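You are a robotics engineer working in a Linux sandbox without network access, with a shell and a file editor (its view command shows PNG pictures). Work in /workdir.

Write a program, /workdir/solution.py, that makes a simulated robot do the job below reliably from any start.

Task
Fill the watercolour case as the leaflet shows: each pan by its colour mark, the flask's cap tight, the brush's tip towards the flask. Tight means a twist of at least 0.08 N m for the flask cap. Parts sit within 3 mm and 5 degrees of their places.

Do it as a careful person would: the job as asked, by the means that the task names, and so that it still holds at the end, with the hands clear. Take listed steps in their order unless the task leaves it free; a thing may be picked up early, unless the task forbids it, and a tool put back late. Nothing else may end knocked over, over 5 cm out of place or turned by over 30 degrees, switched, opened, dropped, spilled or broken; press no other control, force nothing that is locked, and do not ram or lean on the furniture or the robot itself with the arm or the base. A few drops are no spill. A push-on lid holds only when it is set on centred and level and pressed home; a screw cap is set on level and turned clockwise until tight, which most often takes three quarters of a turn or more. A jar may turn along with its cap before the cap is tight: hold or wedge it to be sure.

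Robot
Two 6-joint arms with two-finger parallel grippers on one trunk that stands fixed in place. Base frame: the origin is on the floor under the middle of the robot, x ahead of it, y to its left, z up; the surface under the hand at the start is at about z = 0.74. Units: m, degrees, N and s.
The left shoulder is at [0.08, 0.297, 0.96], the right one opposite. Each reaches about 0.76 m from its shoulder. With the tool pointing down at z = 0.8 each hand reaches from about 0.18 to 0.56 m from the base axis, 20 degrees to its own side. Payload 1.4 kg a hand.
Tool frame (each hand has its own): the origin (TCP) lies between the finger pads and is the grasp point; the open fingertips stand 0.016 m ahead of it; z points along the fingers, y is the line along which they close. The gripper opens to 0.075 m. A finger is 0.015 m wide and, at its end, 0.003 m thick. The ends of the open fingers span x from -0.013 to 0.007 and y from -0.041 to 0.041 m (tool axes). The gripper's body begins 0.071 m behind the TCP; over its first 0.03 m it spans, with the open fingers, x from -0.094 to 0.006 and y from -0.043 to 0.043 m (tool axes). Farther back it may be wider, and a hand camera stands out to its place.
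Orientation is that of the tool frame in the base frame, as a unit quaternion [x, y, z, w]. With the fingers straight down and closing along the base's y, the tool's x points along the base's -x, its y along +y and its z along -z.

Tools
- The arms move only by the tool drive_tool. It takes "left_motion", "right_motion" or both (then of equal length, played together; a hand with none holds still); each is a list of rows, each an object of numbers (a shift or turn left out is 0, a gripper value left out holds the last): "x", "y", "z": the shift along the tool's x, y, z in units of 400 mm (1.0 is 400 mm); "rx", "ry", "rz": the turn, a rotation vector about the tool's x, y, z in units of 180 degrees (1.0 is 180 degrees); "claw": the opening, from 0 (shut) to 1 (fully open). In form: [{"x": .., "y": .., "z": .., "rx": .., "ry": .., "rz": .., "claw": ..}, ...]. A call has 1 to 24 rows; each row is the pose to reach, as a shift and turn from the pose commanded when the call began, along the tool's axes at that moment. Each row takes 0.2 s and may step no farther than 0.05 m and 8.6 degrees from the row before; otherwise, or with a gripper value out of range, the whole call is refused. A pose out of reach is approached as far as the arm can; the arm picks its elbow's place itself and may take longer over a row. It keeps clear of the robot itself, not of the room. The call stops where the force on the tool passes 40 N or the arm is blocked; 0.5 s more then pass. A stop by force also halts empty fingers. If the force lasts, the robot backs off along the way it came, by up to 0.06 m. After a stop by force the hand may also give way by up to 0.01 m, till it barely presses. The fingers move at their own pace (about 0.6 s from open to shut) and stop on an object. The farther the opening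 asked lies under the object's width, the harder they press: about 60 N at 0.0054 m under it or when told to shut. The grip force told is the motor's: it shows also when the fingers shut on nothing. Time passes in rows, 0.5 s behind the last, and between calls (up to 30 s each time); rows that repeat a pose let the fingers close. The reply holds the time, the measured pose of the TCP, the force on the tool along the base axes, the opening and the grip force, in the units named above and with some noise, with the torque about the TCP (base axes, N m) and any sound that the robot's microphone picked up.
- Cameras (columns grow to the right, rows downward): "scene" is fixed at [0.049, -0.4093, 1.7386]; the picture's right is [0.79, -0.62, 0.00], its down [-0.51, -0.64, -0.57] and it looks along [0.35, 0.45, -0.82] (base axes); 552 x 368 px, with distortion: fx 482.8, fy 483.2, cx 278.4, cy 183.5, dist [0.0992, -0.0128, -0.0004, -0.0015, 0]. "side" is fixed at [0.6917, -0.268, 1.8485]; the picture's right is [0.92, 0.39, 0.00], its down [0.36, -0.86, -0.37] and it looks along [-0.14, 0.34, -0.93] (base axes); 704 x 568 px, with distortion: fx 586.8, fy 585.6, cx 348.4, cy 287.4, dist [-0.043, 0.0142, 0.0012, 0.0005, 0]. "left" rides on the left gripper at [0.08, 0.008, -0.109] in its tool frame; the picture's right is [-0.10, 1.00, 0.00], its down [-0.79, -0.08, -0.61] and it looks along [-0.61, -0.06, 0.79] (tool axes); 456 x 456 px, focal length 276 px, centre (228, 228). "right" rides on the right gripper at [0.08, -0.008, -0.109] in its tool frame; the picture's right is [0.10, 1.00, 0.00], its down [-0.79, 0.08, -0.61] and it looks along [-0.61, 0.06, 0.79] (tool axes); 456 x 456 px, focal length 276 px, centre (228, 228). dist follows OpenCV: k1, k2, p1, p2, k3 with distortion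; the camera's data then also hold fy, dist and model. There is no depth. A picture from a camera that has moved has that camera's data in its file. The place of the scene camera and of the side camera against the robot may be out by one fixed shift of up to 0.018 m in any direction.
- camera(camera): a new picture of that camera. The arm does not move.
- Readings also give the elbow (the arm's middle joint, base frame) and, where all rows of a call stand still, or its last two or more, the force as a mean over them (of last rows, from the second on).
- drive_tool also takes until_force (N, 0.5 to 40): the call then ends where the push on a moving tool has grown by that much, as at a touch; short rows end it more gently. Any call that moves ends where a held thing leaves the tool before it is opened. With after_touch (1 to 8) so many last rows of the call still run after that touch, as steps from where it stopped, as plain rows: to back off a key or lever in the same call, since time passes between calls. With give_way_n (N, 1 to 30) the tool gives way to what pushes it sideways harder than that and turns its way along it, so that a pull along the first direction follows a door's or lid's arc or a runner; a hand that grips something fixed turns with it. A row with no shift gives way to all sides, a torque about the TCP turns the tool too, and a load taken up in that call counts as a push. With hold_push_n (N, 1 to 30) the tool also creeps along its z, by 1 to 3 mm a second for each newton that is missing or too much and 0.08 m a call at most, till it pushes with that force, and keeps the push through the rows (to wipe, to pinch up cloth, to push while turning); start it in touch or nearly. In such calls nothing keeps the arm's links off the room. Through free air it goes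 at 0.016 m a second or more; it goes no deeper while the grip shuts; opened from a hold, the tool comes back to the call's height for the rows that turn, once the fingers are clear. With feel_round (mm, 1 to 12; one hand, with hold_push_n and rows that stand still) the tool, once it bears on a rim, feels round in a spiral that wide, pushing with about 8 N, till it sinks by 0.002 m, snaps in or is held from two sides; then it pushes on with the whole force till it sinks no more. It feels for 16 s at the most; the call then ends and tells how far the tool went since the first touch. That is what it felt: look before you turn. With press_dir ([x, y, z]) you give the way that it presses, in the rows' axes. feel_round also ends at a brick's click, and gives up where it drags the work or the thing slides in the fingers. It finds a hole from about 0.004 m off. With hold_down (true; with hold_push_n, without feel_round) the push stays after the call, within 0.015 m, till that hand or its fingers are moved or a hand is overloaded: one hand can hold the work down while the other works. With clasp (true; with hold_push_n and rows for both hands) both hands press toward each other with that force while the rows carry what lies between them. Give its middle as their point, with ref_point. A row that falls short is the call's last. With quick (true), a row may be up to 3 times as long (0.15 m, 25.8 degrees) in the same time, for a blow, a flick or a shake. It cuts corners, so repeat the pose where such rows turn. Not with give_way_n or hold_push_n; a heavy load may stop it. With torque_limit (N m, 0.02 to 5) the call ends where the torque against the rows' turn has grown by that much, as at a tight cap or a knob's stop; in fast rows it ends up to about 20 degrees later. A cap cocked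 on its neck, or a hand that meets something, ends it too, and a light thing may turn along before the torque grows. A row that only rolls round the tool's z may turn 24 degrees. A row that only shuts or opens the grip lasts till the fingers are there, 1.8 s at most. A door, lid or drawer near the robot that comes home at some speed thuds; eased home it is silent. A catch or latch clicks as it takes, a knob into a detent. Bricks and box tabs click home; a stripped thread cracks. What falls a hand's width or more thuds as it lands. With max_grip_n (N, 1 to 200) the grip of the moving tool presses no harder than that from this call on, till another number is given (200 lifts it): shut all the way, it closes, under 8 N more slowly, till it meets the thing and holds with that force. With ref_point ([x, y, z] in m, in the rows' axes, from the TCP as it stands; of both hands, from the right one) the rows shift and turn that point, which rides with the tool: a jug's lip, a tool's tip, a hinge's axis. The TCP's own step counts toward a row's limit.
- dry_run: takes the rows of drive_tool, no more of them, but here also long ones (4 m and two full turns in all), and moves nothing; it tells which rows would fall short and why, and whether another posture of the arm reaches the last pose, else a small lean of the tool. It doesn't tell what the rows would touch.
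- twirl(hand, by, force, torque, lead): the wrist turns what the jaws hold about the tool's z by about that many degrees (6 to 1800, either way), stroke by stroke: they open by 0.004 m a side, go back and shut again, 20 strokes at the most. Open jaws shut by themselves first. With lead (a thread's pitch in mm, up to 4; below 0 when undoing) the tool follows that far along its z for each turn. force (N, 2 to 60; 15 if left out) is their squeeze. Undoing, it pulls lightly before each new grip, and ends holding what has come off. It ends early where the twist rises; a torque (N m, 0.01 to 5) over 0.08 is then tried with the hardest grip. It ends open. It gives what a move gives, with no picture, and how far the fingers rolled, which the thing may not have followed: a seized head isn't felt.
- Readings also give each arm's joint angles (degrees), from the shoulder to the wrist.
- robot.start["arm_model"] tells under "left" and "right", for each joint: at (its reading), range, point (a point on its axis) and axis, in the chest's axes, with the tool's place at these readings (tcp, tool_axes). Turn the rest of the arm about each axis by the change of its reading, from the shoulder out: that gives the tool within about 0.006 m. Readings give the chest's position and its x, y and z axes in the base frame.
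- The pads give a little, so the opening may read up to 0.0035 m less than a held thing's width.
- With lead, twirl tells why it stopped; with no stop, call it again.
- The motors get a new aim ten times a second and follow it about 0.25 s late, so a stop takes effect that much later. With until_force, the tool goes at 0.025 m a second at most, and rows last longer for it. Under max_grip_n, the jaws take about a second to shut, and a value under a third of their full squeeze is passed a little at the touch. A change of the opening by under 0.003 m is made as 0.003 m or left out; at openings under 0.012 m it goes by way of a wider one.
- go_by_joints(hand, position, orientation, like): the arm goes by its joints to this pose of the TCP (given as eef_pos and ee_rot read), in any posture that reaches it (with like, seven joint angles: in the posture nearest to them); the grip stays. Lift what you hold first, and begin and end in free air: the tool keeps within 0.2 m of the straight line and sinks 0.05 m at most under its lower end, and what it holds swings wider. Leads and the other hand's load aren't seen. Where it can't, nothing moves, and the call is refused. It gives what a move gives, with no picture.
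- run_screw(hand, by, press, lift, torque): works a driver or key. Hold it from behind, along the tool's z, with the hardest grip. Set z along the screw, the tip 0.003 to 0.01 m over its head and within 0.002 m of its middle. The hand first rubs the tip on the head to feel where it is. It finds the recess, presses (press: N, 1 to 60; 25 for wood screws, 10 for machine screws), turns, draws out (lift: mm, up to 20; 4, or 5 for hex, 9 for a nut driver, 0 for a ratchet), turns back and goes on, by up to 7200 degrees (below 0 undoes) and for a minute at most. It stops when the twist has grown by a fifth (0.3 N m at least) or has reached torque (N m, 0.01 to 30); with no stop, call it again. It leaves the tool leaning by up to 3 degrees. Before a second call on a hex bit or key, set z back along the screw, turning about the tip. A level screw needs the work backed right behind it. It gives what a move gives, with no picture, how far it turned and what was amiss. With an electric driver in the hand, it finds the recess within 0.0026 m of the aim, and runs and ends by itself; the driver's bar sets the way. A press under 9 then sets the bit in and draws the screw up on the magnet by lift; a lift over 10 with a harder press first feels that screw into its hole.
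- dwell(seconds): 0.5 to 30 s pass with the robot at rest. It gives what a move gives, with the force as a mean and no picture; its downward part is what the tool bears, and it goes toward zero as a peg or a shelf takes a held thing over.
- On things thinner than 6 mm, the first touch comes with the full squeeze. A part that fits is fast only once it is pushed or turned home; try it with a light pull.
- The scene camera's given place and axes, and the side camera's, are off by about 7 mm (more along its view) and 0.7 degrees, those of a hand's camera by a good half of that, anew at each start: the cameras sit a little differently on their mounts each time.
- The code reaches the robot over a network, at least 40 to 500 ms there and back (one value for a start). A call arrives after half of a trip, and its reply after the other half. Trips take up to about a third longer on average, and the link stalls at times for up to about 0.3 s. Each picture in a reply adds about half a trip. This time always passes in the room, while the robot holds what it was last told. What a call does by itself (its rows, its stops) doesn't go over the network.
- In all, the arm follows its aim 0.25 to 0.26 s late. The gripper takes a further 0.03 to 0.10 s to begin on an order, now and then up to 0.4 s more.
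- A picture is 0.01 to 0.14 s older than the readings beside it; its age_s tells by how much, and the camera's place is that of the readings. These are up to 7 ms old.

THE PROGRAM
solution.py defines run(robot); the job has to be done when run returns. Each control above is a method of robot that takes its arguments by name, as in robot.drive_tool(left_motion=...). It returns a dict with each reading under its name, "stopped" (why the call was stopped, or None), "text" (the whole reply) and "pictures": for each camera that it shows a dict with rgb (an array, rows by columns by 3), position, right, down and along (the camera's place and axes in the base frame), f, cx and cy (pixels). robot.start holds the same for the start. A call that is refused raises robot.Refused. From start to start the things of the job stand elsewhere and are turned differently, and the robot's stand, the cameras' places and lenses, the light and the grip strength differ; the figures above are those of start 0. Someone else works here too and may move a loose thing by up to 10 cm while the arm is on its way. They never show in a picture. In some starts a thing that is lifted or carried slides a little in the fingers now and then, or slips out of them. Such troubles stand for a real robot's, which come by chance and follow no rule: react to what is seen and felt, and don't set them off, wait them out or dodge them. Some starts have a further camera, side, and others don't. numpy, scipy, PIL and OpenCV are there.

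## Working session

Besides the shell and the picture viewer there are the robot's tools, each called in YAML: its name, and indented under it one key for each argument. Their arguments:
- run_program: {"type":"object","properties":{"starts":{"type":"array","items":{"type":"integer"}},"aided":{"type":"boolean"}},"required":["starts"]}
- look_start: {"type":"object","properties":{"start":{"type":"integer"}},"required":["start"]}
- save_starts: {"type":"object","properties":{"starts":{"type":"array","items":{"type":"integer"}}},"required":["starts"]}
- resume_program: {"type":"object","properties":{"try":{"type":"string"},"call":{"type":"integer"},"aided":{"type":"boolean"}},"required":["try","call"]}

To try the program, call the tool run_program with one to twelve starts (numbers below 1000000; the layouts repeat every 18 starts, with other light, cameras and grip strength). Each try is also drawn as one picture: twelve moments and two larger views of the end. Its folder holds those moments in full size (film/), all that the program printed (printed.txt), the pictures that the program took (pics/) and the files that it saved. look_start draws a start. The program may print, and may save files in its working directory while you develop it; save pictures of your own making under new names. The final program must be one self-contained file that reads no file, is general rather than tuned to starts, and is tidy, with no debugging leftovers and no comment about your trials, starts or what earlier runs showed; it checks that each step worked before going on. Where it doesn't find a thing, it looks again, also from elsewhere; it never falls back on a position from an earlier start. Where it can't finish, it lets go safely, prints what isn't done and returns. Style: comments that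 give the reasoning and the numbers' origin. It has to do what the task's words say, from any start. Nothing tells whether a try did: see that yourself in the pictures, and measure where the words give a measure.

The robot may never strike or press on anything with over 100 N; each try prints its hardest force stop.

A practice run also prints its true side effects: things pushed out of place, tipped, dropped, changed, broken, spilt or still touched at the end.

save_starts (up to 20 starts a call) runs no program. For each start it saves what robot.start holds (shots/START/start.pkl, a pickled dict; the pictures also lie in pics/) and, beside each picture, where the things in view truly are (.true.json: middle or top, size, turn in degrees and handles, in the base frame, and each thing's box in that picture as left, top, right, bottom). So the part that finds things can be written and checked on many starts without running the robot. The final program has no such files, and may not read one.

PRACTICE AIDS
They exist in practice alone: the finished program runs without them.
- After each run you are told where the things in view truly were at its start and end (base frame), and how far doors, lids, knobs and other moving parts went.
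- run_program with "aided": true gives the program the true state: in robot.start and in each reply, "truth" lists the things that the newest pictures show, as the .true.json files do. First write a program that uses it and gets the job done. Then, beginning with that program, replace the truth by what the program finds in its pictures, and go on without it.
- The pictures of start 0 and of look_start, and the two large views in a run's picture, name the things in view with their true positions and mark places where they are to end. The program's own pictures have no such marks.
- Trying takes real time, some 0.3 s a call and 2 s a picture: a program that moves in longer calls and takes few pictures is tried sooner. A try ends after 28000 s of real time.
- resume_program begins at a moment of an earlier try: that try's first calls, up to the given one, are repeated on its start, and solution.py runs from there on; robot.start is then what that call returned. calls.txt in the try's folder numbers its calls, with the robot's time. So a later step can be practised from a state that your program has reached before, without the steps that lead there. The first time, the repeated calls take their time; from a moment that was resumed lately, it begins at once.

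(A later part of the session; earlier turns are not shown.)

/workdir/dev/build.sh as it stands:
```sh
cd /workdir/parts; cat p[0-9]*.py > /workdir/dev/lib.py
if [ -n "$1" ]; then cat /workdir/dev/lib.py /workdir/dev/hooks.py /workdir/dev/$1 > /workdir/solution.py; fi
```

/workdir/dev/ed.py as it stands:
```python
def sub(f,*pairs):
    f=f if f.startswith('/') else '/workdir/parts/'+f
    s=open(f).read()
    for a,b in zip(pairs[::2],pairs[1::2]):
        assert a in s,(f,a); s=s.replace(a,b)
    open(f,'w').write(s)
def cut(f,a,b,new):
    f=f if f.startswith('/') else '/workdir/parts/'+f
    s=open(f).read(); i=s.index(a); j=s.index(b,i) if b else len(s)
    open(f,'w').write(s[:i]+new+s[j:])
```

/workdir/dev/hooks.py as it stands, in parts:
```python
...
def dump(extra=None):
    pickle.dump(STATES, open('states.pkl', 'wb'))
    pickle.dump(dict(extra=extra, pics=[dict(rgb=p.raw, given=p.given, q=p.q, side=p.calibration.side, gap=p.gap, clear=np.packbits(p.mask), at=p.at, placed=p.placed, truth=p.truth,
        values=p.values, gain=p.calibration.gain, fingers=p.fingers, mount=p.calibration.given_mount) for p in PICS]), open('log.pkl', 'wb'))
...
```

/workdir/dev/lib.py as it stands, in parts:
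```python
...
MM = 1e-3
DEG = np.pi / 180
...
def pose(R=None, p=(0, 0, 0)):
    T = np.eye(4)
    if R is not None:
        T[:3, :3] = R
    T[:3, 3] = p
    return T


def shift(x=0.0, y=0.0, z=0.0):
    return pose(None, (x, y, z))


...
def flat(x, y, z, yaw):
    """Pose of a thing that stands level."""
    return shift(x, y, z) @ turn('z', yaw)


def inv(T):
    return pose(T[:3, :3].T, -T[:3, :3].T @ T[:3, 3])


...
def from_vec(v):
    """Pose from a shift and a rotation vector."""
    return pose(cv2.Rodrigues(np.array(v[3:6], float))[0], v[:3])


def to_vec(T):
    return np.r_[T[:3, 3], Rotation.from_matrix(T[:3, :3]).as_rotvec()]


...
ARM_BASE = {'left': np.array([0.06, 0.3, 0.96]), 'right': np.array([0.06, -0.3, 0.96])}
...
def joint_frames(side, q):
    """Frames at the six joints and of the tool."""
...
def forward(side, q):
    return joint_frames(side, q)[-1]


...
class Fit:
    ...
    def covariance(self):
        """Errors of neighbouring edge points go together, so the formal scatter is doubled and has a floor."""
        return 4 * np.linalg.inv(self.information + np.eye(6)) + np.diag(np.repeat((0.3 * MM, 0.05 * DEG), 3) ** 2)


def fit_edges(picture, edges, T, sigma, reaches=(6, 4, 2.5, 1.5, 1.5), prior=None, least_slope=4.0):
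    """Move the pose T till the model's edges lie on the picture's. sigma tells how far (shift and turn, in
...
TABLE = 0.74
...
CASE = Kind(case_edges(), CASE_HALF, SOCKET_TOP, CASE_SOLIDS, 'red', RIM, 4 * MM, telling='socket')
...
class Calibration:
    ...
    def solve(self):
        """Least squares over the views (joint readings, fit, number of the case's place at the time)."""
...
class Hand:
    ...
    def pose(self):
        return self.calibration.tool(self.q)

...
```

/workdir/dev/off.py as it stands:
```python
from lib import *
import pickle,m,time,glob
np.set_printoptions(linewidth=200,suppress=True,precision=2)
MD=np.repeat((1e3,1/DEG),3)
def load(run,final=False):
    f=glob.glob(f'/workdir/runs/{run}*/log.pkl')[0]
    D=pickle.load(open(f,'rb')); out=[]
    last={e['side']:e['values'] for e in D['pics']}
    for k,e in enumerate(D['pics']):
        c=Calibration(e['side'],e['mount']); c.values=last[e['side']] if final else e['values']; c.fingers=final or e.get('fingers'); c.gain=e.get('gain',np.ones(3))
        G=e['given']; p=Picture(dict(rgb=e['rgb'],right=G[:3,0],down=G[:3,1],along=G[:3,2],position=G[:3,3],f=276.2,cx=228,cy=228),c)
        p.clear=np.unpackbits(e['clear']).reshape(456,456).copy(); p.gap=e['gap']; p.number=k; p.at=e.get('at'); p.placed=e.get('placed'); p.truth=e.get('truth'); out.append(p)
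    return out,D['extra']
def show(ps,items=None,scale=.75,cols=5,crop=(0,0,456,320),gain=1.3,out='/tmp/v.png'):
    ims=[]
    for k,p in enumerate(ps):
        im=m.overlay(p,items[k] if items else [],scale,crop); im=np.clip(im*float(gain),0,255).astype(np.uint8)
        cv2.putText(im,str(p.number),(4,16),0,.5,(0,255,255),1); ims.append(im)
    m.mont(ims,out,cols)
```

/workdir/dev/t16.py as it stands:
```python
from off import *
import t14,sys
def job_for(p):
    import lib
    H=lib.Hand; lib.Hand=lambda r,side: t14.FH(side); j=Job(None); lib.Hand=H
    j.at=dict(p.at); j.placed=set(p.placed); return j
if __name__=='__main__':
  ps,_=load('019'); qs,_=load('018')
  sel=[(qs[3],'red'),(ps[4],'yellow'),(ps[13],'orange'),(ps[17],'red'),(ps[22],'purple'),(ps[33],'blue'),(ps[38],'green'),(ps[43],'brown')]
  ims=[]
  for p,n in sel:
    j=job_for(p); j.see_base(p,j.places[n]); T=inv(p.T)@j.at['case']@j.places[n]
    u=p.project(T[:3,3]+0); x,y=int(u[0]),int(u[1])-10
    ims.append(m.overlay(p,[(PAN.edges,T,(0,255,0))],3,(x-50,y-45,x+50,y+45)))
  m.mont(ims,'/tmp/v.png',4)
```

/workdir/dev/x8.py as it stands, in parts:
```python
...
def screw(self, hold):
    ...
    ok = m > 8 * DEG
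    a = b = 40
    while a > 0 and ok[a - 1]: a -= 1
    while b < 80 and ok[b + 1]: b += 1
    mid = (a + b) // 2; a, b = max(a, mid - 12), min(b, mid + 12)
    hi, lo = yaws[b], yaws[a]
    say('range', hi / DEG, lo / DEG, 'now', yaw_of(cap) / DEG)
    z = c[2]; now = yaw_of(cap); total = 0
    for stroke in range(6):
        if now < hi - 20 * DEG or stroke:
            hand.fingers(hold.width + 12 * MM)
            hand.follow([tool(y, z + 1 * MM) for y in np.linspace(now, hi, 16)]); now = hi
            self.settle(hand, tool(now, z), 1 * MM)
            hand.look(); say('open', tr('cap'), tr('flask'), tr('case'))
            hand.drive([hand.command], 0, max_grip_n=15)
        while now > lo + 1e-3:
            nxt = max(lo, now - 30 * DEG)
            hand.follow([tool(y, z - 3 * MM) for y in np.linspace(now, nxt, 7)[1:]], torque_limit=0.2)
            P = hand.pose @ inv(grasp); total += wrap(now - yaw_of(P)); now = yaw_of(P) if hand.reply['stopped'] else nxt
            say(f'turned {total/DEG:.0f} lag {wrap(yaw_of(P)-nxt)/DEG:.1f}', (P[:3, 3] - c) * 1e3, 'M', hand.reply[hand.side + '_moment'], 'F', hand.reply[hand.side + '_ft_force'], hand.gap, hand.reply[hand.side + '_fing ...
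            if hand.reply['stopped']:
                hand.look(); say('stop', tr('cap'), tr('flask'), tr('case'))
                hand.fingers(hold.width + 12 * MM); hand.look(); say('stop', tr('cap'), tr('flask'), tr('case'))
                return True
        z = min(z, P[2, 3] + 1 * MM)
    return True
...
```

```bash
cd /workdir; grep -vE "see_held|settle" runs/023_start102/printed.txt | sed -e "s/('water flask', //; s/('watercolour case', //; s/('flask cap', //" | cut -c1-190 | head -60
```

```text
 538 > install cap
 538  > pick cap 
 540    see p0 cap 20.0m 209.4m = True (559.5,-307.2,-0.0,-0.1)true(562,-307,0,-80,t0)
 544    close_on <cap right w29 lean0 c0.6 gap27.3> = True 
 546  < pick = <cap right w29 lean0 c0.6 gap27.3> 
 546  > put_in <cap right w29 lean0 c0.6 gap27.3>
 548    carry <cap right w29 lean0 c0.6 gap27.3> (450.8,-95.2,78.3,-151.9) = True 
 549    see_base p2 (88.0,30.0,-683.6,-90.0) = True (380.5,-29.4,0.1,-61.8)true(384,-33,0,-62,t0)
 549    aim <cap right w29 lean0 c0.6 gap27.3> (88.0,30.0,-683.6,-90.0) 22.0m = True 
   tip_on [ 3.5  0.6  1.8  0.1 11.7 -0.2]
   tip_on [-0.4  0.6  2.9  0.  11.2 -0.1]
   tip_on [-0.9 -0.   0.7  0.1 -0.2  0.1]
   tip_on [-0.4  1.2 -0.9 -0.1 -0.  -0. ]
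 557    tip_on <cap right w29 lean0 c0.6 gap27.3> (448.5,-92.9,56.5,-151.8) = True [-0.4  1.2 -0.9 -0.1 -0.  -0. ]
 557   margins [ 31.  31.  32.  33.  30.  25.  20.  15.  10.   5.  -0.  -6. -11. -16. -22. -27. -32. -38. -43. -49. -54. -60. -59. -53. -47. -42. -36. -31. -25. -20. -15.  -9.  -4.   1.   7.
  32.  34.  33.  32.  32.  31.  30.  30.  29.  29.  28.  27.  27.  27.  26.  26.  26.  25.  25.  25.  25.  25.  25.  26.  26.  26.  27.  27.  28.  28.  29.  29.  30.  31.  31.  32.  33.  30.
  20.  15.  10.] roll [  68.   73.   78.   83.   88.   93.   98.  103.  108.  113.  118.  124.  129.  134.  140.  145.  150.  156.  161.  167.  172.  178. -177. -171. -165. -160. -154. -149.
 -117. -111. -106. -101.  -96.  -91.  -86.  -81.  -76.  -71.  -66.  -61.  -56.  -52.  -47.  -42.  -38.  -33.  -28.  -24.  -19.  -15.  -10.   -5.   -1.    4.    8.   13.   17.   22.   26.   3
   40.   45.   49.   54.   59.   64.   68.   73.   78.   83.   88.   93.   98.  103.  108.]
 557   range -6.870244106459606 -126.87024410645962 now -151.8702441064596
 564   open [[0.452, -0.096, 0.803], [0.796, 0.81], 129.0, 0)] [[0.452, -0.096, 0.776], [0.752, 0.8], 28.0, 0)] [[0.384, -0.033, 0.752], [0.74, 0.764], -62.0, 0)]
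 566   turned 30 lag 0.2 [ 1.9 -0.4  0.6] M [-0.05, 0.02, 0.06] F [-2.6, -2.3, 1.6] 0.0275 13.9 []
 567   turned 60 lag 0.1 [ 2.7 -1.1  0.5] M [0.01, -0.04, 0.07] F [3.1, 1.3, 2.3] 0.0275 14.8 []
 568   turned 89 lag 0.2 [ 3.  -2.4  0.4] M [-0.08, 0.02, 0.05] F [6.4, 3.1, 1.8] 0.0275 14.1 []
 569   turned 120 lag -0.2 [ 2.  -3.6 -0.2] M [-0.08, -0.04, -0.02] F [-1.4, -0.7, 1.4] 0.0275 14.8 []
 574   open [[0.452, -0.097, 0.802], [0.795, 0.809], 8.0, 0)] [[0.452, -0.097, 0.776], [0.752, 0.8], 26.0, 0)] [[0.384, -0.033, 0.752], [0.74, 0.764], -62.0, 0)]
 576   turned 149 lag 0.2 [ 0.9 -1.1 -1.2] M [0.04, 0.01, 0.06] F [-2.8, -1.0, -0.1] 0.0278 11.8 []
 577   turned 179 lag 0.0 [ 1.  -0.8 -1.3] M [0.07, -0.03, 0.08] F [-0.5, -0.1, 2.2] 0.0278 11.7 []
 578   turned 209 lag 0.1 [ 1.6 -1.7 -1.7] M [0.03, -0.02, 0.05] F [4.0, 0.8, 2.3] 0.0278 11.4 []
 579   turned 239 lag 0.2 [ 1.5 -2.3 -2. ] M [0.0, 0.04, 0.02] F [1.9, 0.4, 1.0] 0.0278 11.6 []
 585   open [[0.452, -0.097, 0.801], [0.794, 0.808], -111.0, 0)] [[0.452, -0.097, 0.776], [0.752, 0.8], 26.0, 0)] [[0.384, -0.033, 0.752], [0.74, 0.764], -62.0, 0)]
 587   turned 269 lag 0.2 [ 1.6 -0.3  1.1] M [0.03, 0.02, 0.03] F [0.8, 0.3, 2.3] 0.0278 11.1 []
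 588   turned 299 lag 0.1 [ 2.  -0.8  0.7] M [-0.01, 0.07, 0.08] F [4.0, 2.3, 2.6] 0.0278 10.9 []
 589   turned 329 lag 0.2 [ 2.3 -1.8  0.5] M [0.02, 0.0, 0.06] F [1.4, -0.1, 1.3] 0.0278 11.0 []
 590   turned 359 lag 0.2 [ 2.5 -2.7  0. ] M [-0.06, 0.03, 0.03] F [3.3, 1.1, 2.0] 0.0278 10.8 []
 597   open [[0.452, -0.097, 0.8], [0.793, 0.807], 130.0, 0)] [[0.452, -0.097, 0.776], [0.752, 0.8], 26.0, 0)] [[0.384, -0.033, 0.752], [0.74, 0.764], -62.0, 0)]
 599   turned 388 lag 0.2 [-0.4 -1.8 -1.8] M [0.0, -0.01, 0.04] F [-4.1, -2.3, 1.0] 0.0278 11.4 []
 600   turned 418 lag 0.2 [ 0.4 -1.4 -2. ] M [0.02, 0.04, 0.03] F [3.6, 2.1, 1.4] 0.0278 11.5 []
 601   turned 448 lag -0.0 [ 1.  -1.5 -1.9] M [-0.01, -0.01, 0.06] F [6.8, 3.8, -0.1] 0.0278 11.1 []
 602   turned 478 lag 0.2 [ 0.7 -1.6 -2.5] M [0.03, -0.01, 0.03] F [3.6, 0.7, 1.0] 0.0278 11.2 []
 609   open [[0.452, -0.097, 0.799], [0.792, 0.806], 11.0, 0)] [[0.452, -0.097, 0.776], [0.752, 0.8], 27.0, 0)] [[0.384, -0.033, 0.752], [0.74, 0.764], -62.0, 0)]
 611   turned 508 lag 0.2 [ 0.6 -1.2 -0.4] M [0.05, -0.01, 0.08] F [-5.6, -3.2, 2.2] 0.0278 10.7 []
 612   turned 537 lag 0.3 [ 1.5 -1.2 -0.3] M [-0.02, 0.04, 0.07] F [0.7, 0.1, 2.0] 0.0278 10.7 []
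 613   turned 567 lag 0.2 [ 2.  -1.9 -0.6] M [-0.06, 0.04, 0.02] F [5.2, 1.5, 1.7] 0.0278 10.6 []
 614   turned 597 lag 0.1 [ 1.7 -2.3 -1.1] M [-0.03, 0.05, 0.01] F [2.5, -0.3, 1.3] 0.0278 11.0 []
 621   open [[0.452, -0.097, 0.798], [0.791, 0.805], -109.0, 0)] [[0.452, -0.097, 0.776], [0.752, 0.8], 26.0, 0)] [[0.384, -0.033, 0.752], [0.74, 0.764], -62.0, 0)]
 623   turned 627 lag -0.1 [ 1.  -0.8 -0.8] M [0.05, 0.05, 0.08] F [3.9, 3.3, 3.1] 0.0278 11.3 []
 624   turned 657 lag 0.1 [ 1.3 -1.4 -0.7] M [-0.08, 0.03, 0.06] F [4.0, 2.4, 1.8] 0.0278 11.6 []
 625   turned 687 lag -0.2 [ 1.2 -1.5 -1.4] M [0.03, 0.0, 0.09] F [0.1, 0.4, 0.5] 0.0278 11.4 []
 626   turned 716 lag 1.1 [ 1.9 -2.3 -1.7] M [-0.08, 0.01, 0.19] F [2.8, 1.1, 2.0] 0.0278 10.8 []
 629    see_base p9 (88.0,30.0,-683.6,0.0) = True (381.3,-31.6,0.1,-62.0)true(384,-33,0,-62,t0)
 629    sits p9 cap = False fit13/0.31 [-1.1 -0.2 -0.3  0.  -0.1 -0. ] true(452,-97,50,132,t0)
 631    see_base p10 (88.0,30.0,-683.6,0.0) = True (380.7,-31.3,0.1,-61.7)true(384,-33,0,-62,t0)
 631    sits p10 cap = False fit33/0.87 [ 0.2 -2.4 -0.6  0.3 -0.3  0. ] true(452,-97,50,132,t0)
 633    see_base p11 (88.0,30.0,-683.6,0.0) = True (382.1,-30.4,0.1,-61.8)true(384,-33,0,-62,t0)
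 633    sits p11 cap = False fit35/0.80 [ 1.5 -1.9 -1.1  0.2  0.   0. ] true(452,-97,50,132,t0)
 633  < put_in = False 
 633 < install = False 
```

```bash
cd /workdir; python - <<'E'
import sys; sys.path.insert(0,'dev')
from ed import *
sub('/workdir/dev/x8.py','for stroke in range(6):','for stroke in range(9):',
 "nxt = max(lo, now - 30 * DEG)","nxt = max(lo, now - (120 if stroke < 5 else 100 if stroke == 5 and now == hi else 4 if stroke < 7 and total < 750 * DEG else 20) * DEG)",
 "np.linspace(now, nxt, 7)[1:]], torque_limit=0.2)","np.linspace(now, nxt, 2 + int((now - nxt) / (6 * DEG)))[1:]], torque_limit=0.2 if stroke < 7 else 2)",
 "                return True\n        z =","                break\n        z =",
 "max_grip_n=15","max_grip_n=15 if stroke < 8 else 60")
E
sh dev/build.sh x8.py
```

```text
(no output)
```

resume_program:
  try: "022_start102"
  call: 538
  aided: true

```text
start 102: the program ran to its end; ended at 1059 s after 139 calls; force stops 0; side effects: none; picture: runs/024_start102/film.png
truly, at the start (base frame, m): watercolour case middle [0.528, 0.024, 0.752], turned 6.0 degrees; pan insert middle [0.592, 0.222, 0.751], turned 0.0 degrees; paint pan middle [0.541, -0.201, 0.747], turned -59.0 degrees; paint pan middle [0.484, 0.366, 0.747], turned -102.0 degrees; paint pan middle [0.33, 0.382, 0.747], turned -53.0 degrees; paint pan middle [0.441, -0.316, 0.747], turned 160.0 degrees; paint pan middle [0.432, 0.153, 0.747], turned 125.0 degrees; paint pan middle [0.362, -0.142, 0.747], turned -146.0 degrees; paint pan middle [0.412, -0.207, 0.747], turned 110.0 degrees; paint pan middle [0.363, 0.297, 0.747], turned 29.0 degrees; water flask middle [0.493, -0.115, 0.764], turned -83.0 degrees; wash brush middle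 [0.615, -0.193, 0.757], turned -63.0 degrees; flask cap middle [0.562, -0.307, 0.747], turned -80.0 degrees
truly, at the end (base frame, m): watercolour case middle [0.384, -0.032, 0.752], turned -64.0 degrees; pan insert middle [0.386, 0.003, 0.763], turned -64.0 degrees; paint pan middle [0.386, 0.062, 0.759], turned -64.0 degrees; paint pan middle [0.401, 0.03, 0.759], turned -64.0 degrees; paint pan middle [0.417, -0.003, 0.759], turned -64.0 degrees; paint pan middle [0.433, -0.035, 0.759], turned 115.0 degrees; paint pan middle [0.34, 0.04, 0.759], turned 116.0 degrees; paint pan middle [0.357, 0.008, 0.759], turned 115.0 degrees; paint pan middle [0.372, -0.024, 0.759], turned 115.0 degrees; paint pan middle [0.387, -0.056, 0.759], turned 116.0 degrees; water flask middle [0.447, -0.101, 0.779], turned 25.0 degrees; wash brush middle [0.615, -0.193, 0.757], turned -63.0 degrees; flask cap middle [0.444, -0.103, 0.8], turned 130.0 degrees; brush rest middle [0.612, -0.185, 0.748], turned -63.0 degrees; leaflet middle [0.859, 0.02, 0.873], turned -84.0 degrees
.0 [8.8 0.9 0.7] M [-0.06, 0.03, 0.13] F [5.2, 2.6, 2.3] 0.027 11.9 []
 653   STOPPED drive_tool stopped in row 4 (right hand): the held thing left the tool; the commanded pose is now the measured one
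 653   turned 906 lag 5.6 [12.6 -0.8 -3.5] M [0.04, -0.01, 0.07] F [-5.1, -4.1, -0.6] 0.0105 0.0 []
 654   stop [('flask cap', [0.445, -0.099, 0.8], [0.79, 0.81], 128.0, 11)] [('water flask', [0.449, -0.098, 0.779], [0.752, 0.806], 28.0, 11)] [('watercolour case', [0.384, -0.033, 0.752], [0.74, 0.764], -62.0, 0)]
 656   stop [('flask cap', [0.445, -0.099, 0.8], [0.79, 0.81], 128.0, 11)] [('water flask', [0.449, -0.097, 0.779], [0.752, 0.806], 28.0, 11)] [('watercolour case', [0.384, -0.033, 0.752], [0.74, 0.764], -62.0, 0)]
 661    settle right (449.7,-92.3,74.7,-70.0) 1.0m = 3.0m [1.1 1.1 2.6]
 662   open [('flask cap', [0.452, -0.097, 0.797], [0.79, 0.804], 128.0, 0)] [('water flask', [0.452, -0.097, 0.776], [0.752, 0.8], 28.0, 0)] [('watercolour case', [0.384, -0.033, 0.752], [0.74, 0.764], -62.0, 0)]
 664   turned 922 lag 4.4 [-1.1 -1.2 -0.4] M [-0.02, -0.01, 0.7] F [-2.3, -0.9, 0.8] 0.0273 54.7 []
 665   turned 941 lag 0.7 [3.9 1.8 0.2] M [0.03, 0.04, 0.06] F [-3.6, -1.5, 1.3] 0.024 54.9 []
 666   STOPPED drive_tool stopped in row 4 (right hand): the held thing left the tool; the commanded pose is now the measured one
 666   turned 957 lag 3.8 [8.4 5.8 0.5] M [0.04, -0.04, 0.02] F [-0.3, 0.0, -0.9] 0.0 27.2 []
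 667   stop [('flask cap', [0.444, -0.103, 0.8], [0.79, 0.809], 130.0, 10)] [('water flask', [0.447, -0.101, 0.779], [0.752, 0.805], 25.0, 10)] [('watercolour case', [0.384, -0.032, 0.752], [0.74, 0.764], -64.0, 0)]
 669   stop [('flask cap', [0.444, -0.103, 0.8], [0.79, 0.809], 130.0, 10)] [('water flask', [0.447, -0.101, 0.779], [0.752, 0.806], 25.0, 10)] [('watercolour case', [0.384, -0.032, 0.752], [0.74, 0.764], -64.0, 0)]
 673    see_base p16 (88.0,30.0,-683.6,0.0) = True (382.0,-30.9,-0.3,-64.6)true(384,-32,0,-64,t0)
 673    sits p16 cap = False fit13/0.33 [ 0.9  0.3 -0.   0.   0.  -0. ] true(444,-103,50,130,t10)
 675    see_base p17 (88.0,30.0,-683.6,0.0) = True (381.3,-31.1,0.3,-64.5)true(384,-32,0,-64,t0)
 675    sits p17 cap = False fit7/0.19 [ 0.9 -0.8 -0.1  0.1  0.1  0. ] true(444,-103,50,130,t10)
 677    see_base p18 (88.0,30.0,-683.6,0.0) = True (381.9,-29.6,0.0,-64.4)true(384,-32,0,-64,t0)
 677    sits p18 cap = False fit6/0.14 [ 0.  -0.2  0.1  0.  -0.  -0. ] true(444,-103,50,130,t10)
 677  < put_in = False 
 677 < install = False
```

```bash
cd /workdir; grep -E "turned|open|stop|STOP|tip_on" runs/024_start102/printed.txt | sed -e "s/('water flask', //; s/('watercolour case', //; s/('flask cap', //" | cut -c1-190 | head -70
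```

```text
   tip_on [ 2.9 -0.3  2.8  0.  12.   0. ]
   tip_on [ 0.7 -0.3  3.3 -0.1 10.9  0.1]
   tip_on [-0.5 -0.1  2.3 -0.3 -0.2 -0.1]
   tip_on [-0.8 -0.2  2.  -0.2  0.1 -0.1]
 557    tip_on <cap right w29 lean0 c0.6 gap27.3> (448.3,-93.1,56.5,-151.8) = True [-0.8 -0.2  2.  -0.2  0.1 -0.1]
 563   open [[0.453, -0.096, 0.803], [0.796, 0.81], 128.0, 0)] [[0.453, -0.096, 0.776], [0.752, 0.8], 28.0, 0)] [[0.384, -0.033, 0.752], [0.74, 0.764], -62.0, 0)]
 566   turned 120 lag 0.3 [ 2.3 -2.7 -0.9] M [-0.05, -0.03, 0.04] F [0.2, -0.9, 0.4] 0.0278 14.5 []
 573   open [[0.452, -0.097, 0.802], [0.795, 0.809], 9.0, 0)] [[0.452, -0.097, 0.776], [0.752, 0.8], 27.0, 0)] [[0.384, -0.033, 0.752], [0.74, 0.764], -62.0, 0)]
 576   turned 240 lag -0.1 [ 3.  -3.5  0.6] M [-0.04, 0.02, 0.05] F [2.4, 0.9, 0.2] 0.0278 11.4 []
 583   open [[0.452, -0.097, 0.801], [0.794, 0.808], -111.0, 0)] [[0.452, -0.097, 0.776], [0.752, 0.8], 26.0, 0)] [[0.384, -0.033, 0.752], [0.74, 0.764], -62.0, 0)]
 586   turned 360 lag -0.2 [ 2.4 -3.1  0.4] M [-0.05, 0.02, 0.05] F [3.8, 1.1, 2.5] 0.0278 11.9 []
 593   open [[0.452, -0.097, 0.8], [0.793, 0.807], 130.0, 0)] [[0.452, -0.097, 0.776], [0.752, 0.8], 26.0, 0)] [[0.384, -0.033, 0.752], [0.74, 0.764], -62.0, 0)]
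 596   turned 480 lag -0.1 [ 3.1 -3.5 -0.8] M [-0.06, 0.02, 0.06] F [2.6, 1.3, 1.4] 0.0278 10.6 []
 603   open [[0.452, -0.097, 0.799], [0.792, 0.806], 10.0, 0)] [[0.452, -0.097, 0.776], [0.752, 0.8], 26.0, 0)] [[0.384, -0.033, 0.752], [0.74, 0.764], -62.0, 0)]
 606   turned 600 lag 0.2 [ 3.  -3.6  1. ] M [-0.04, 0.01, 0.06] F [3.6, 1.4, 2.3] 0.0275 9.3 []
 613   open [[0.452, -0.097, 0.798], [0.791, 0.805], -109.0, 0)] [[0.452, -0.097, 0.776], [0.752, 0.8], 27.0, 0)] [[0.384, -0.033, 0.752], [0.74, 0.764], -62.0, 0)]
 615   turned 700 lag 0.2 [ 2.2 -1.8 -0.7] M [-0.01, -0.01, 0.08] F [4.2, 1.8, 0.9] 0.0278 15.6 []
 616   turned 703 lag 0.5 [ 1.6 -0.9 -0.7] M [-0.02, 0.02, 0.13] F [6.8, 2.2, 1.1] 0.0278 15.4 []
 617   turned 707 lag 0.5 [ 2.3 -1.7 -1. ] M [0.02, 0.0, 0.12] F [4.0, -0.1, 1.2] 0.0278 15.3 []
 618   turned 710 lag 0.7 [ 2.1 -1.3 -1. ] M [0.02, 0.0, 0.1] F [2.9, 0.9, 1.4] 0.0278 15.4 []
 619   turned 713 lag 0.9 [ 2.2 -1.5 -1.2] M [0.05, -0.04, 0.15] F [4.0, 0.6, 2.5] 0.0278 15.0 []
 620   turned 716 lag 1.0 [ 1.8 -2.1 -1.2] M [0.02, 0.0, 0.15] F [2.4, -0.4, 1.3] 0.0278 15.5 []
 627   open [[0.452, -0.097, 0.797], [0.79, 0.804], 134.0, 0)] [[0.452, -0.097, 0.776], [0.752, 0.8], 27.0, 0)] [[0.384, -0.033, 0.752], [0.74, 0.764], -62.0, 0)]
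 629   turned 720 lag -0.1 [ 1.1 -0.8  2.5] M [0.02, 0.04, 0.0] F [1.2, 0.3, 5.5] 0.0 15.0 []
 630   turned 724 lag -0.1 [ 1.4 -0.5  2.7] M [-0.05, 0.06, 0.08] F [-3.8, -2.4, 2.8] 0.0 15.0 []
 631   turned 728 lag 0.2 [ 1.5 -0.7  2.5] M [-0.02, 0.03, 0.03] F [-2.7, -2.2, 3.1] 0.0 14.4 []
 632   turned 732 lag 0.0 [ 2.  -0.3  2.8] M [-0.03, 0.0, 0.02] F [-3.7, -3.1, 2.6] 0.0 15.1 []
 633   turned 736 lag -0.1 [ 2.5 -0.3  2.8] M [0.02, 0.03, 0.03] F [-3.6, -2.9, 2.8] 0.0 14.4 []
 634   turned 740 lag 0.1 [ 2.7 -0.3  2.8] M [-0.02, 0.0, 0.08] F [-3.2, -2.3, 2.6] 0.0 15.3 []
 635   turned 744 lag 0.2 [ 2.6 -0.9  2.5] M [0.02, -0.01, 0.05] F [-4.5, -2.0, 2.4] 0.0 15.3 []
 636   turned 748 lag 0.1 [ 3.1 -0.8  2.7] M [-0.05, 0.07, 0.03] F [-0.6, -0.8, 3.6] 0.0 15.4 []
 637   turned 752 lag 0.1 [ 3.  -1.1  2.4] M [-0.06, 0.0, 0.04] F [-0.3, -0.1, 5.2] 0.0 14.7 []
 638   turned 772 lag 0.1 [ 3.8 -2.1  3.1] M [-0.02, 0.05, 0.0] F [1.2, 0.9, 3.3] 0.0 14.8 []
 639   turned 791 lag 0.3 [ 3.8 -2.5  3.2] M [-0.02, 0.04, 0.03] F [4.9, 1.2, 3.2] 0.0 15.1 []
 640   turned 811 lag 0.2 [ 3.6 -2.6  3.3] M [-0.03, 0.05, 0.04] F [3.3, -0.3, 2.2] 0.0 15.0 []
 641   turned 831 lag 0.1 [ 3.  -3.6  3.1] M [0.01, 0.05, 0.06] F [4.0, 1.1, 3.1] 0.0 14.6 []
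 642   turned 835 lag 0.4 [ 2.5 -2.   2.8] M [-0.05, 0.03, 0.04] F [3.1, 1.1, 3.5] 0.0 15.5 []
 648   open [[0.452, -0.096, 0.797], [0.79, 0.804], 135.0, 0)] [[0.452, -0.096, 0.776], [0.752, 0.8], 28.0, 0)] [[0.384, -0.033, 0.752], [0.74, 0.764], -62.0, 0)]
 650   turned 854 lag 0.3 [ 1.7 -0.4  0.8] M [-0.01, -0.03, 0.14] F [-4.2, -2.6, 0.8] 0.0273 14.4 []
 651   turned 873 lag 1.5 [ 3.2 -0.4  0.4] M [0.02, 0.01, 0.23] F [-3.2, -1.7, 1.2] 0.0273 15.1 []
 652   turned 892 lag 1.0 [8.8 0.9 0.7] M [-0.06, 0.03, 0.13] F [5.2, 2.6, 2.3] 0.027 11.9 []
 653   STOPPED drive_tool stopped in row 4 (right hand): the held thing left the tool; the commanded pose is now the measured one
 653   turned 906 lag 5.6 [12.6 -0.8 -3.5] M [0.04, -0.01, 0.07] F [-5.1, -4.1, -0.6] 0.0105 0.0 []
 654   stop [[0.445, -0.099, 0.8], [0.79, 0.81], 128.0, 11)] [[0.449, -0.098, 0.779], [0.752, 0.806], 28.0, 11)] [[0.384, -0.033, 0.752], [0.74, 0.764], -62.0, 0)]
 656   stop [[0.445, -0.099, 0.8], [0.79, 0.81], 128.0, 11)] [[0.449, -0.097, 0.779], [0.752, 0.806], 28.0, 11)] [[0.384, -0.033, 0.752], [0.74, 0.764], -62.0, 0)]
 662   open [[0.452, -0.097, 0.797], [0.79, 0.804], 128.0, 0)] [[0.452, -0.097, 0.776], [0.752, 0.8], 28.0, 0)] [[0.384, -0.033, 0.752], [0.74, 0.764], -62.0, 0)]
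 664   turned 922 lag 4.4 [-1.1 -1.2 -0.4] M [-0.02, -0.01, 0.7] F [-2.3, -0.9, 0.8] 0.0273 54.7 []
 665   turned 941 lag 0.7 [3.9 1.8 0.2] M [0.03, 0.04, 0.06] F [-3.6, -1.5, 1.3] 0.024 54.9 []
 666   STOPPED drive_tool stopped in row 4 (right hand): the held thing left the tool; the commanded pose is now the measured one
 666   turned 957 lag 3.8 [8.4 5.8 0.5] M [0.04, -0.04, 0.02] F [-0.3, 0.0, -0.9] 0.0 27.2 []
 667   stop [[0.444, -0.103, 0.8], [0.79, 0.809], 130.0, 10)] [[0.447, -0.101, 0.779], [0.752, 0.805], 25.0, 10)] [[0.384, -0.032, 0.752], [0.74, 0.764], -64.0, 0)]
 669   stop [[0.444, -0.103, 0.8], [0.79, 0.809], 130.0, 10)] [[0.447, -0.101, 0.779], [0.752, 0.806], 25.0, 10)] [[0.384, -0.032, 0.752], [0.74, 0.764], -64.0, 0)]
```

```bash
cd /workdir/dev; cat > t18.py <<'E'
from t16 import *
import pickle
def truth(p,name):
    if not p.truth: return None
    t=p.truth['things'] if isinstance(p.truth,dict) else p.truth
    t=[x for x in t if x['name'].endswith(name)]
    return t[0] if t else None
out={}
for run in ('022_start101','022_start102','022_start103'):
    ps,_=load(run,final=True)
    for p in ps[:110]:
        t=truth(p,'case')
        if not t or t['tilt'] or p.at is None: continue
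        C=flat(*t['centre'][:2],TABLE,t['yaw']*DEG); G=inv(p.T)@C
        if p.gap<0.034: continue
        best=None
        for dx,dy,dz in [(0,0,0)]+list(itertools.product((-20,0,20),repeat=3)):
            fit=fit_edges(p,CASE.edges,G@shift(dx*MM,dy*MM,dz*MM),np.array([.02,.02,.02,5*DEG,5*DEG,5*DEG]),(16,12,8,5,2.5,1.5,1.5))
            if best is None or fit.count>best.count: best=fit
            if best.share>.9: break
        if best.share>.85 and best.whole>.5: out.setdefault((run,p.calibration.side),[]).append((p.number,p.q,best.T,best.covariance(),C,p.calibration.given_mount))
pickle.dump(out,open('/tmp/views.pkl','wb'))
print({k:len(v) for k,v in out.items()})
E
time python t18.py; cat > t19.py <<'E'
from off import *
V=pickle.load(open('/tmp/views.pkl','rb'))
def grav(side,q):
    F=joint_frames(side,q); pts=[(F[1][:3,3]+F[2][:3,3])/2,(F[2][:3,3]+F[3][:3,3])/2,F[4][:3,3],(F[6]@shift(-.04,0,-.11))[:3,3]]; ms=[1,1,.5,.8]
    tau=np.zeros(6)
    for j,ax,first in ((1,1,0),(2,1,1),(3,1,2),(4,0,3),(5,2,3)):
        for P,m_ in list(zip(pts,ms))[first:]: tau[j]+=np.cross(P-F[j][:3,3],(0,0,-9.81*m_))@F[j][:3,ax]
    return tau
def run(key,mode):
    side=key[1]; views=V[key]; Cs={}
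    for v in views: Cs.setdefault(tuple(np.round(v[4][:2,3],2)),v[4])
    ks=list(Cs)
    S=np.r_[[2.5*DEG]*6,[4*MM]*3,[.5*DEG]*3,4*MM,[(0.3*DEG if 'g' in mode else 1e-9)]*6,[(0.02 if 's' in mode else 1e-9)]*6,[(8*MM if 'b' in mode else 1e-9)]*2,[(1*DEG if 'b' in mode else 1e-9)]*2,np.tile([.5*MM,.5*MM,.4*DEG] if 't' in mode else [.1,.1,.2],len(ks))]
    taus=[grav(side,v[1]) for v in views]; q0=np.mean([v[1] for v in views],0)
    def res(u,raw=False):
        x=u*S; r=[]
        for (n,q,T,cov,C,M),tau in zip(views,taus):
            k=ks.index(tuple(np.round(C[:2,3],2))); d=x[29+3*k:32+3*k]
            B=pose(None,ARM_BASE[side]); B=B@from_vec(np.r_[x[25:27],x[12],x[27:29],0])@inv(B)
            W=B@forward(side,q+x[:6]+x[13:19]*tau+x[19:25]*(q-q0))@from_vec(x[6:12])@M@T
            e=to_vec(inv(W)@Cs[ks[k]]@flat(d[0],d[1],0,d[2]))
            r.append(e if raw else np.linalg.solve(np.linalg.cholesky(cov+np.diag(np.repeat((.8*MM,.1*DEG),3))**2),e))
        return np.array(r) if raw else np.r_[np.concatenate(r),u]
    s=least_squares(res,np.zeros(len(S)),loss='soft_l1',f_scale=2.,max_nfev=12); x=s.x*S
    print(key[0][-3:],side[0],f'{mode:4s}',f'cost {s.cost:.0f}','rms',(res(s.x,True)*MD).std(0).round(1),'off',(x[:6]/DEG).round(1),'mnt',(x[6:9]/MM).round(1),round(x[12]/MM,1),
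          *(['g',(x[13:19]/DEG).round(2)] if 'g' in mode else []),*(['s',(x[19:25]*100).round(1)] if 's' in mode else []),*(['b',(x[25:27]/MM).round(1),(x[27:29]/DEG).round(1)] if 'b' in mode else []),*([] if 't' in mode else ['case',(x[29:31]/MM).round()]))
if __name__=='__main__':
  for key in V:
    for mode in ('','t','tg','ts','tb'): run(key,mode)
E
time python t19.py
```

```text
{('022_start101', 'right'): 21, ('022_start101', 'left'): 16, ('022_start102', 'right'): 16, ('022_start102', 'left'): 18, ('022_start103', 'right'): 16, ('022_start103', 'left'): 15}
101 r      cost 127 rms [1.9 1.7 1.  0.2 0.2 0.2] off [ 0.   0.3 -0.2 -1.  -1.7 -0.6] mnt [0.  0.4 0.5] -0.4 case [-9.  2.]
101 r t    cost 94 rms [0.9 1.2 1.3 0.2 0.1 0.2] off [ 0.7 -0.2  0.4 -1.1 -1.6 -1.3] mnt [0.4 3.5 2.5] 0.2
101 r tg   cost 81 rms [0.8 1.1 1.  0.2 0.1 0.2] off [ 0.7 -1.3  1.5 -0.9 -1.6 -1.3] mnt [-0.2  3.4  2.3] -3.1 g [ 0.    0.07 -0.23  0.25 -0.06  0.01]
101 r ts   cost 79 rms [0.9 1.  1.1 0.2 0.1 0.2] off [ 0.7 -0.8  0.4 -0.7 -1.6 -1.3] mnt [-0.2  3.6  1.5] -4.6 s [-0.4  0.6 -0.1 -0.3  0.1 -0.2]
101 r tb   cost 45 rms [0.9 0.7 0.5 0.1 0.1 0.1] off [ 0.3  1.1 -0.2 -1.2 -1.2 -1.4] mnt [-0.1  2.7  2.5] 0.9 b [-5.4  0.7] [-0.1 -0.9]
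101 l      cost 280 rms [6.3 3.3 4.7 0.2 0.7 0.2] off [0.2 0.4 1.  2.8 0.6 1.9] mnt [-1.3 -0.  -0.2] 0.9 case [16. 12.]
101 l t    cost 278 rms [3.9 2.6 4.6 0.1 0.7 0.2] off [ 1.   2.1 -2.1  4.2  0.7  2. ] mnt [-8.5  3.3  3.3] 0.5
101 l tg   cost 265 rms [3.8 2.3 4.6 0.2 0.7 0.2] off [ 1.1  2.  -1.6  4.3  0.6  2. ] mnt [-8.   3.   4.6] 0.4 g [ 0.   -0.01 -0.15  0.6   0.06  0.01]
101 l ts   cost 244 rms [3.7 1.4 4.6 0.2 0.7 0.3] off [ 1.   2.6 -3.1  4.6  0.6  2.1] mnt [-7.5  3.   1.2] -1.9 s [-2.1 -0.5 -0.  -0.4 -0.3 -0.5]
101 l tb   cost 185 rms [4.5 1.3 4.3 0.2 0.7 0.1] off [ 0.   1.4 -0.9  4.2  0.2  2.3] mnt [-6.4  2.2  0.4] -4.2 b [14.2  2.9] [ 0.2 -0.7]
102 r      cost 50 rms [0.9 1.1 0.8 0.1 0.2 0.2] off [-0.1  0.2  0.5  0.3  0.6 -3. ] mnt [ 0.5  0.6 -3.6] 2.1 case [-3.  6.]
102 r t    cost 54 rms [1.  1.1 0.8 0.1 0.2 0.2] off [-0.7  0.2  0.5  0.3  0.6 -2.9] mnt [ 0.4  0.4 -3.7] 1.9
102 r tg   cost 46 rms [0.9 1.1 0.7 0.1 0.1 0.2] off [-0.8 -0.5  0.5  0.5  0.7 -2.9] mnt [ 0.3  0.4 -2.9] 1.1 g [0.   0.04 0.01 0.34 0.4  0.01]
102 r ts   cost 42 rms [0.9 0.9 0.7 0.1 0.1 0.2] off [-0.7 -0.1  0.3  0.9  0.6 -3. ] mnt [ 0.2  0.4 -3.2] -0.8 s [-0.5  0.4 -0.3 -0.7 -0.6 -0. ]
102 r tb   cost 37 rms [0.7 1.  0.6 0.1 0.1 0.1] off [-0.3  0.3  0.3  0.5  1.  -3.2] mnt [ 0.2  0.4 -3.7] 1.2 b [ 2.  -3.9] [-0.4 -0.3]
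102 l      cost 36 rms [0.6 1.  0.9 0.1 0.1 0.1] off [ 0.  -0.   0.2  0.7  0.7 -1.5] mnt [-5.1  0.1 -0.2] -0.0 case [-2.  1.]
102 l t    cost 40 rms [0.7 1.  0.9 0.1 0.1 0.1] off [ 0.1  0.2 -0.1  0.7  0.7 -1.5] mnt [-5.6  0.   0. ] 0.2
102 l tg   cost 37 rms [0.5 1.1 0.8 0.1 0.1 0.1] off [ 0.1 -0.1  0.5  0.8  0.7 -1.5] mnt [-5.5  0.1  0.7] -0.1 g [ 0.    0.03 -0.15  0.35  0.15  0.  ]
102 l ts   cost 32 rms [0.6 0.8 0.7 0.1 0.1 0.1] off [ 0.1  0.2 -0.5  1.2  0.7 -1.5] mnt [-5.5  0.1 -0.1] -1.5 s [-0.5  0.5  0.3 -0.2 -0.2 -0. ]
102 l tb   cost 27 rms [0.6 0.8 0.5 0.1 0.1 0.1] off [ 0.1  0.5  0.2  0.5  0.4 -1.4] mnt [-5.2  0.2 -0.2] 0.3 b [ 0.9 -0.9] [ 0.  -0.5]
103 r      cost 109 rms [2.4 1.5 1.3 0.2 0.3 0.1] off [ 0.1 -0.3 -1.1 -2.3 -1.4  0.5] mnt [ 0.6 -0.1  0.2] -0.6 case [-20.   2.]
103 r t    cost 170 rms [1.7 1.3 2.2 0.1 0.3 0.1] off [ 1.1 -1.4  2.5 -4.9 -1.2  0.3] mnt [ 5.4 -0.5 -2.7] 5.1
103 r tg   cost 142 rms [1.7 1.  1.7 0.1 0.3 0.1] off [ 1.1 -3.3  3.5 -4.6 -1.3  0.2] mnt [ 4.8 -0.8 -2.9] 1.3 g [-0.    0.13 -0.17  0.5   0.06  0.02]
103 r ts   cost 133 rms [1.5 1.  2.  0.1 0.3 0.1] off [ 1.2 -2.6  3.2 -4.2 -1.3  0.2] mnt [ 4.1 -0.9 -3. ] -0.3 s [ 0.7  0.3 -1.2 -1.5 -0.4  0.4]
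103 r tb   cost 65 rms [1.2 0.9 1.3 0.1 0.3 0.1] off [ 0.3  0.4 -0.  -3.9 -1.3  0.5] mnt [ 1.6 -2.1 -4.4] 0.2 b [-18.2   1.5] [ 0.2 -0.5]
103 l      cost 99 rms [1.7 1.3 1.6 0.2 0.2 0.1] off [ 0.1  0.2  0.7  1.3  1.2 -0.1] mnt [ 0.   0.2 -0.3] 0.3 case [6. 4.]
103 l t    cost 83 rms [1.3 1.1 1.7 0.1 0.1 0.1] off [ 0.5  0.9 -1.   2.6  1.6  0. ] mnt [ 0.5  4.  -0.8] -1.3
103 l tg   cost 74 rms [1.1 1.2 1.2 0.1 0.1 0.1] off [ 0.4  1.7 -1.6  2.6  1.6 -0. ] mnt [1.  4.  0.5] 1.0 g [ 0.   -0.05  0.09  0.23  0.3   0.  ]
103 l ts   cost 66 rms [1.1 0.9 1.2 0.1 0.1 0.1] off [ 0.4  1.5 -1.6  2.8  1.6 -0. ] mnt [ 1.2  4.1 -1. ] 0.4 s [-1.2 -0.5  0.1 -0.2 -0.7 -0.3]
103 l tb   cost 33 rms [1.  0.7 0.7 0.1 0.1 0.1] off [-0.2  0.4  0.1  2.4  1.4  0.2] mnt [ 3.4  3.8 -1.7] -1.8 b [10.5 -0.6] [ 0.1 -0.4]
real	0m18.822s
user	0m17.445s
sys	0m0.580s

real	0m28.837s
user	0m28.932s
sys	0m0.020s
```

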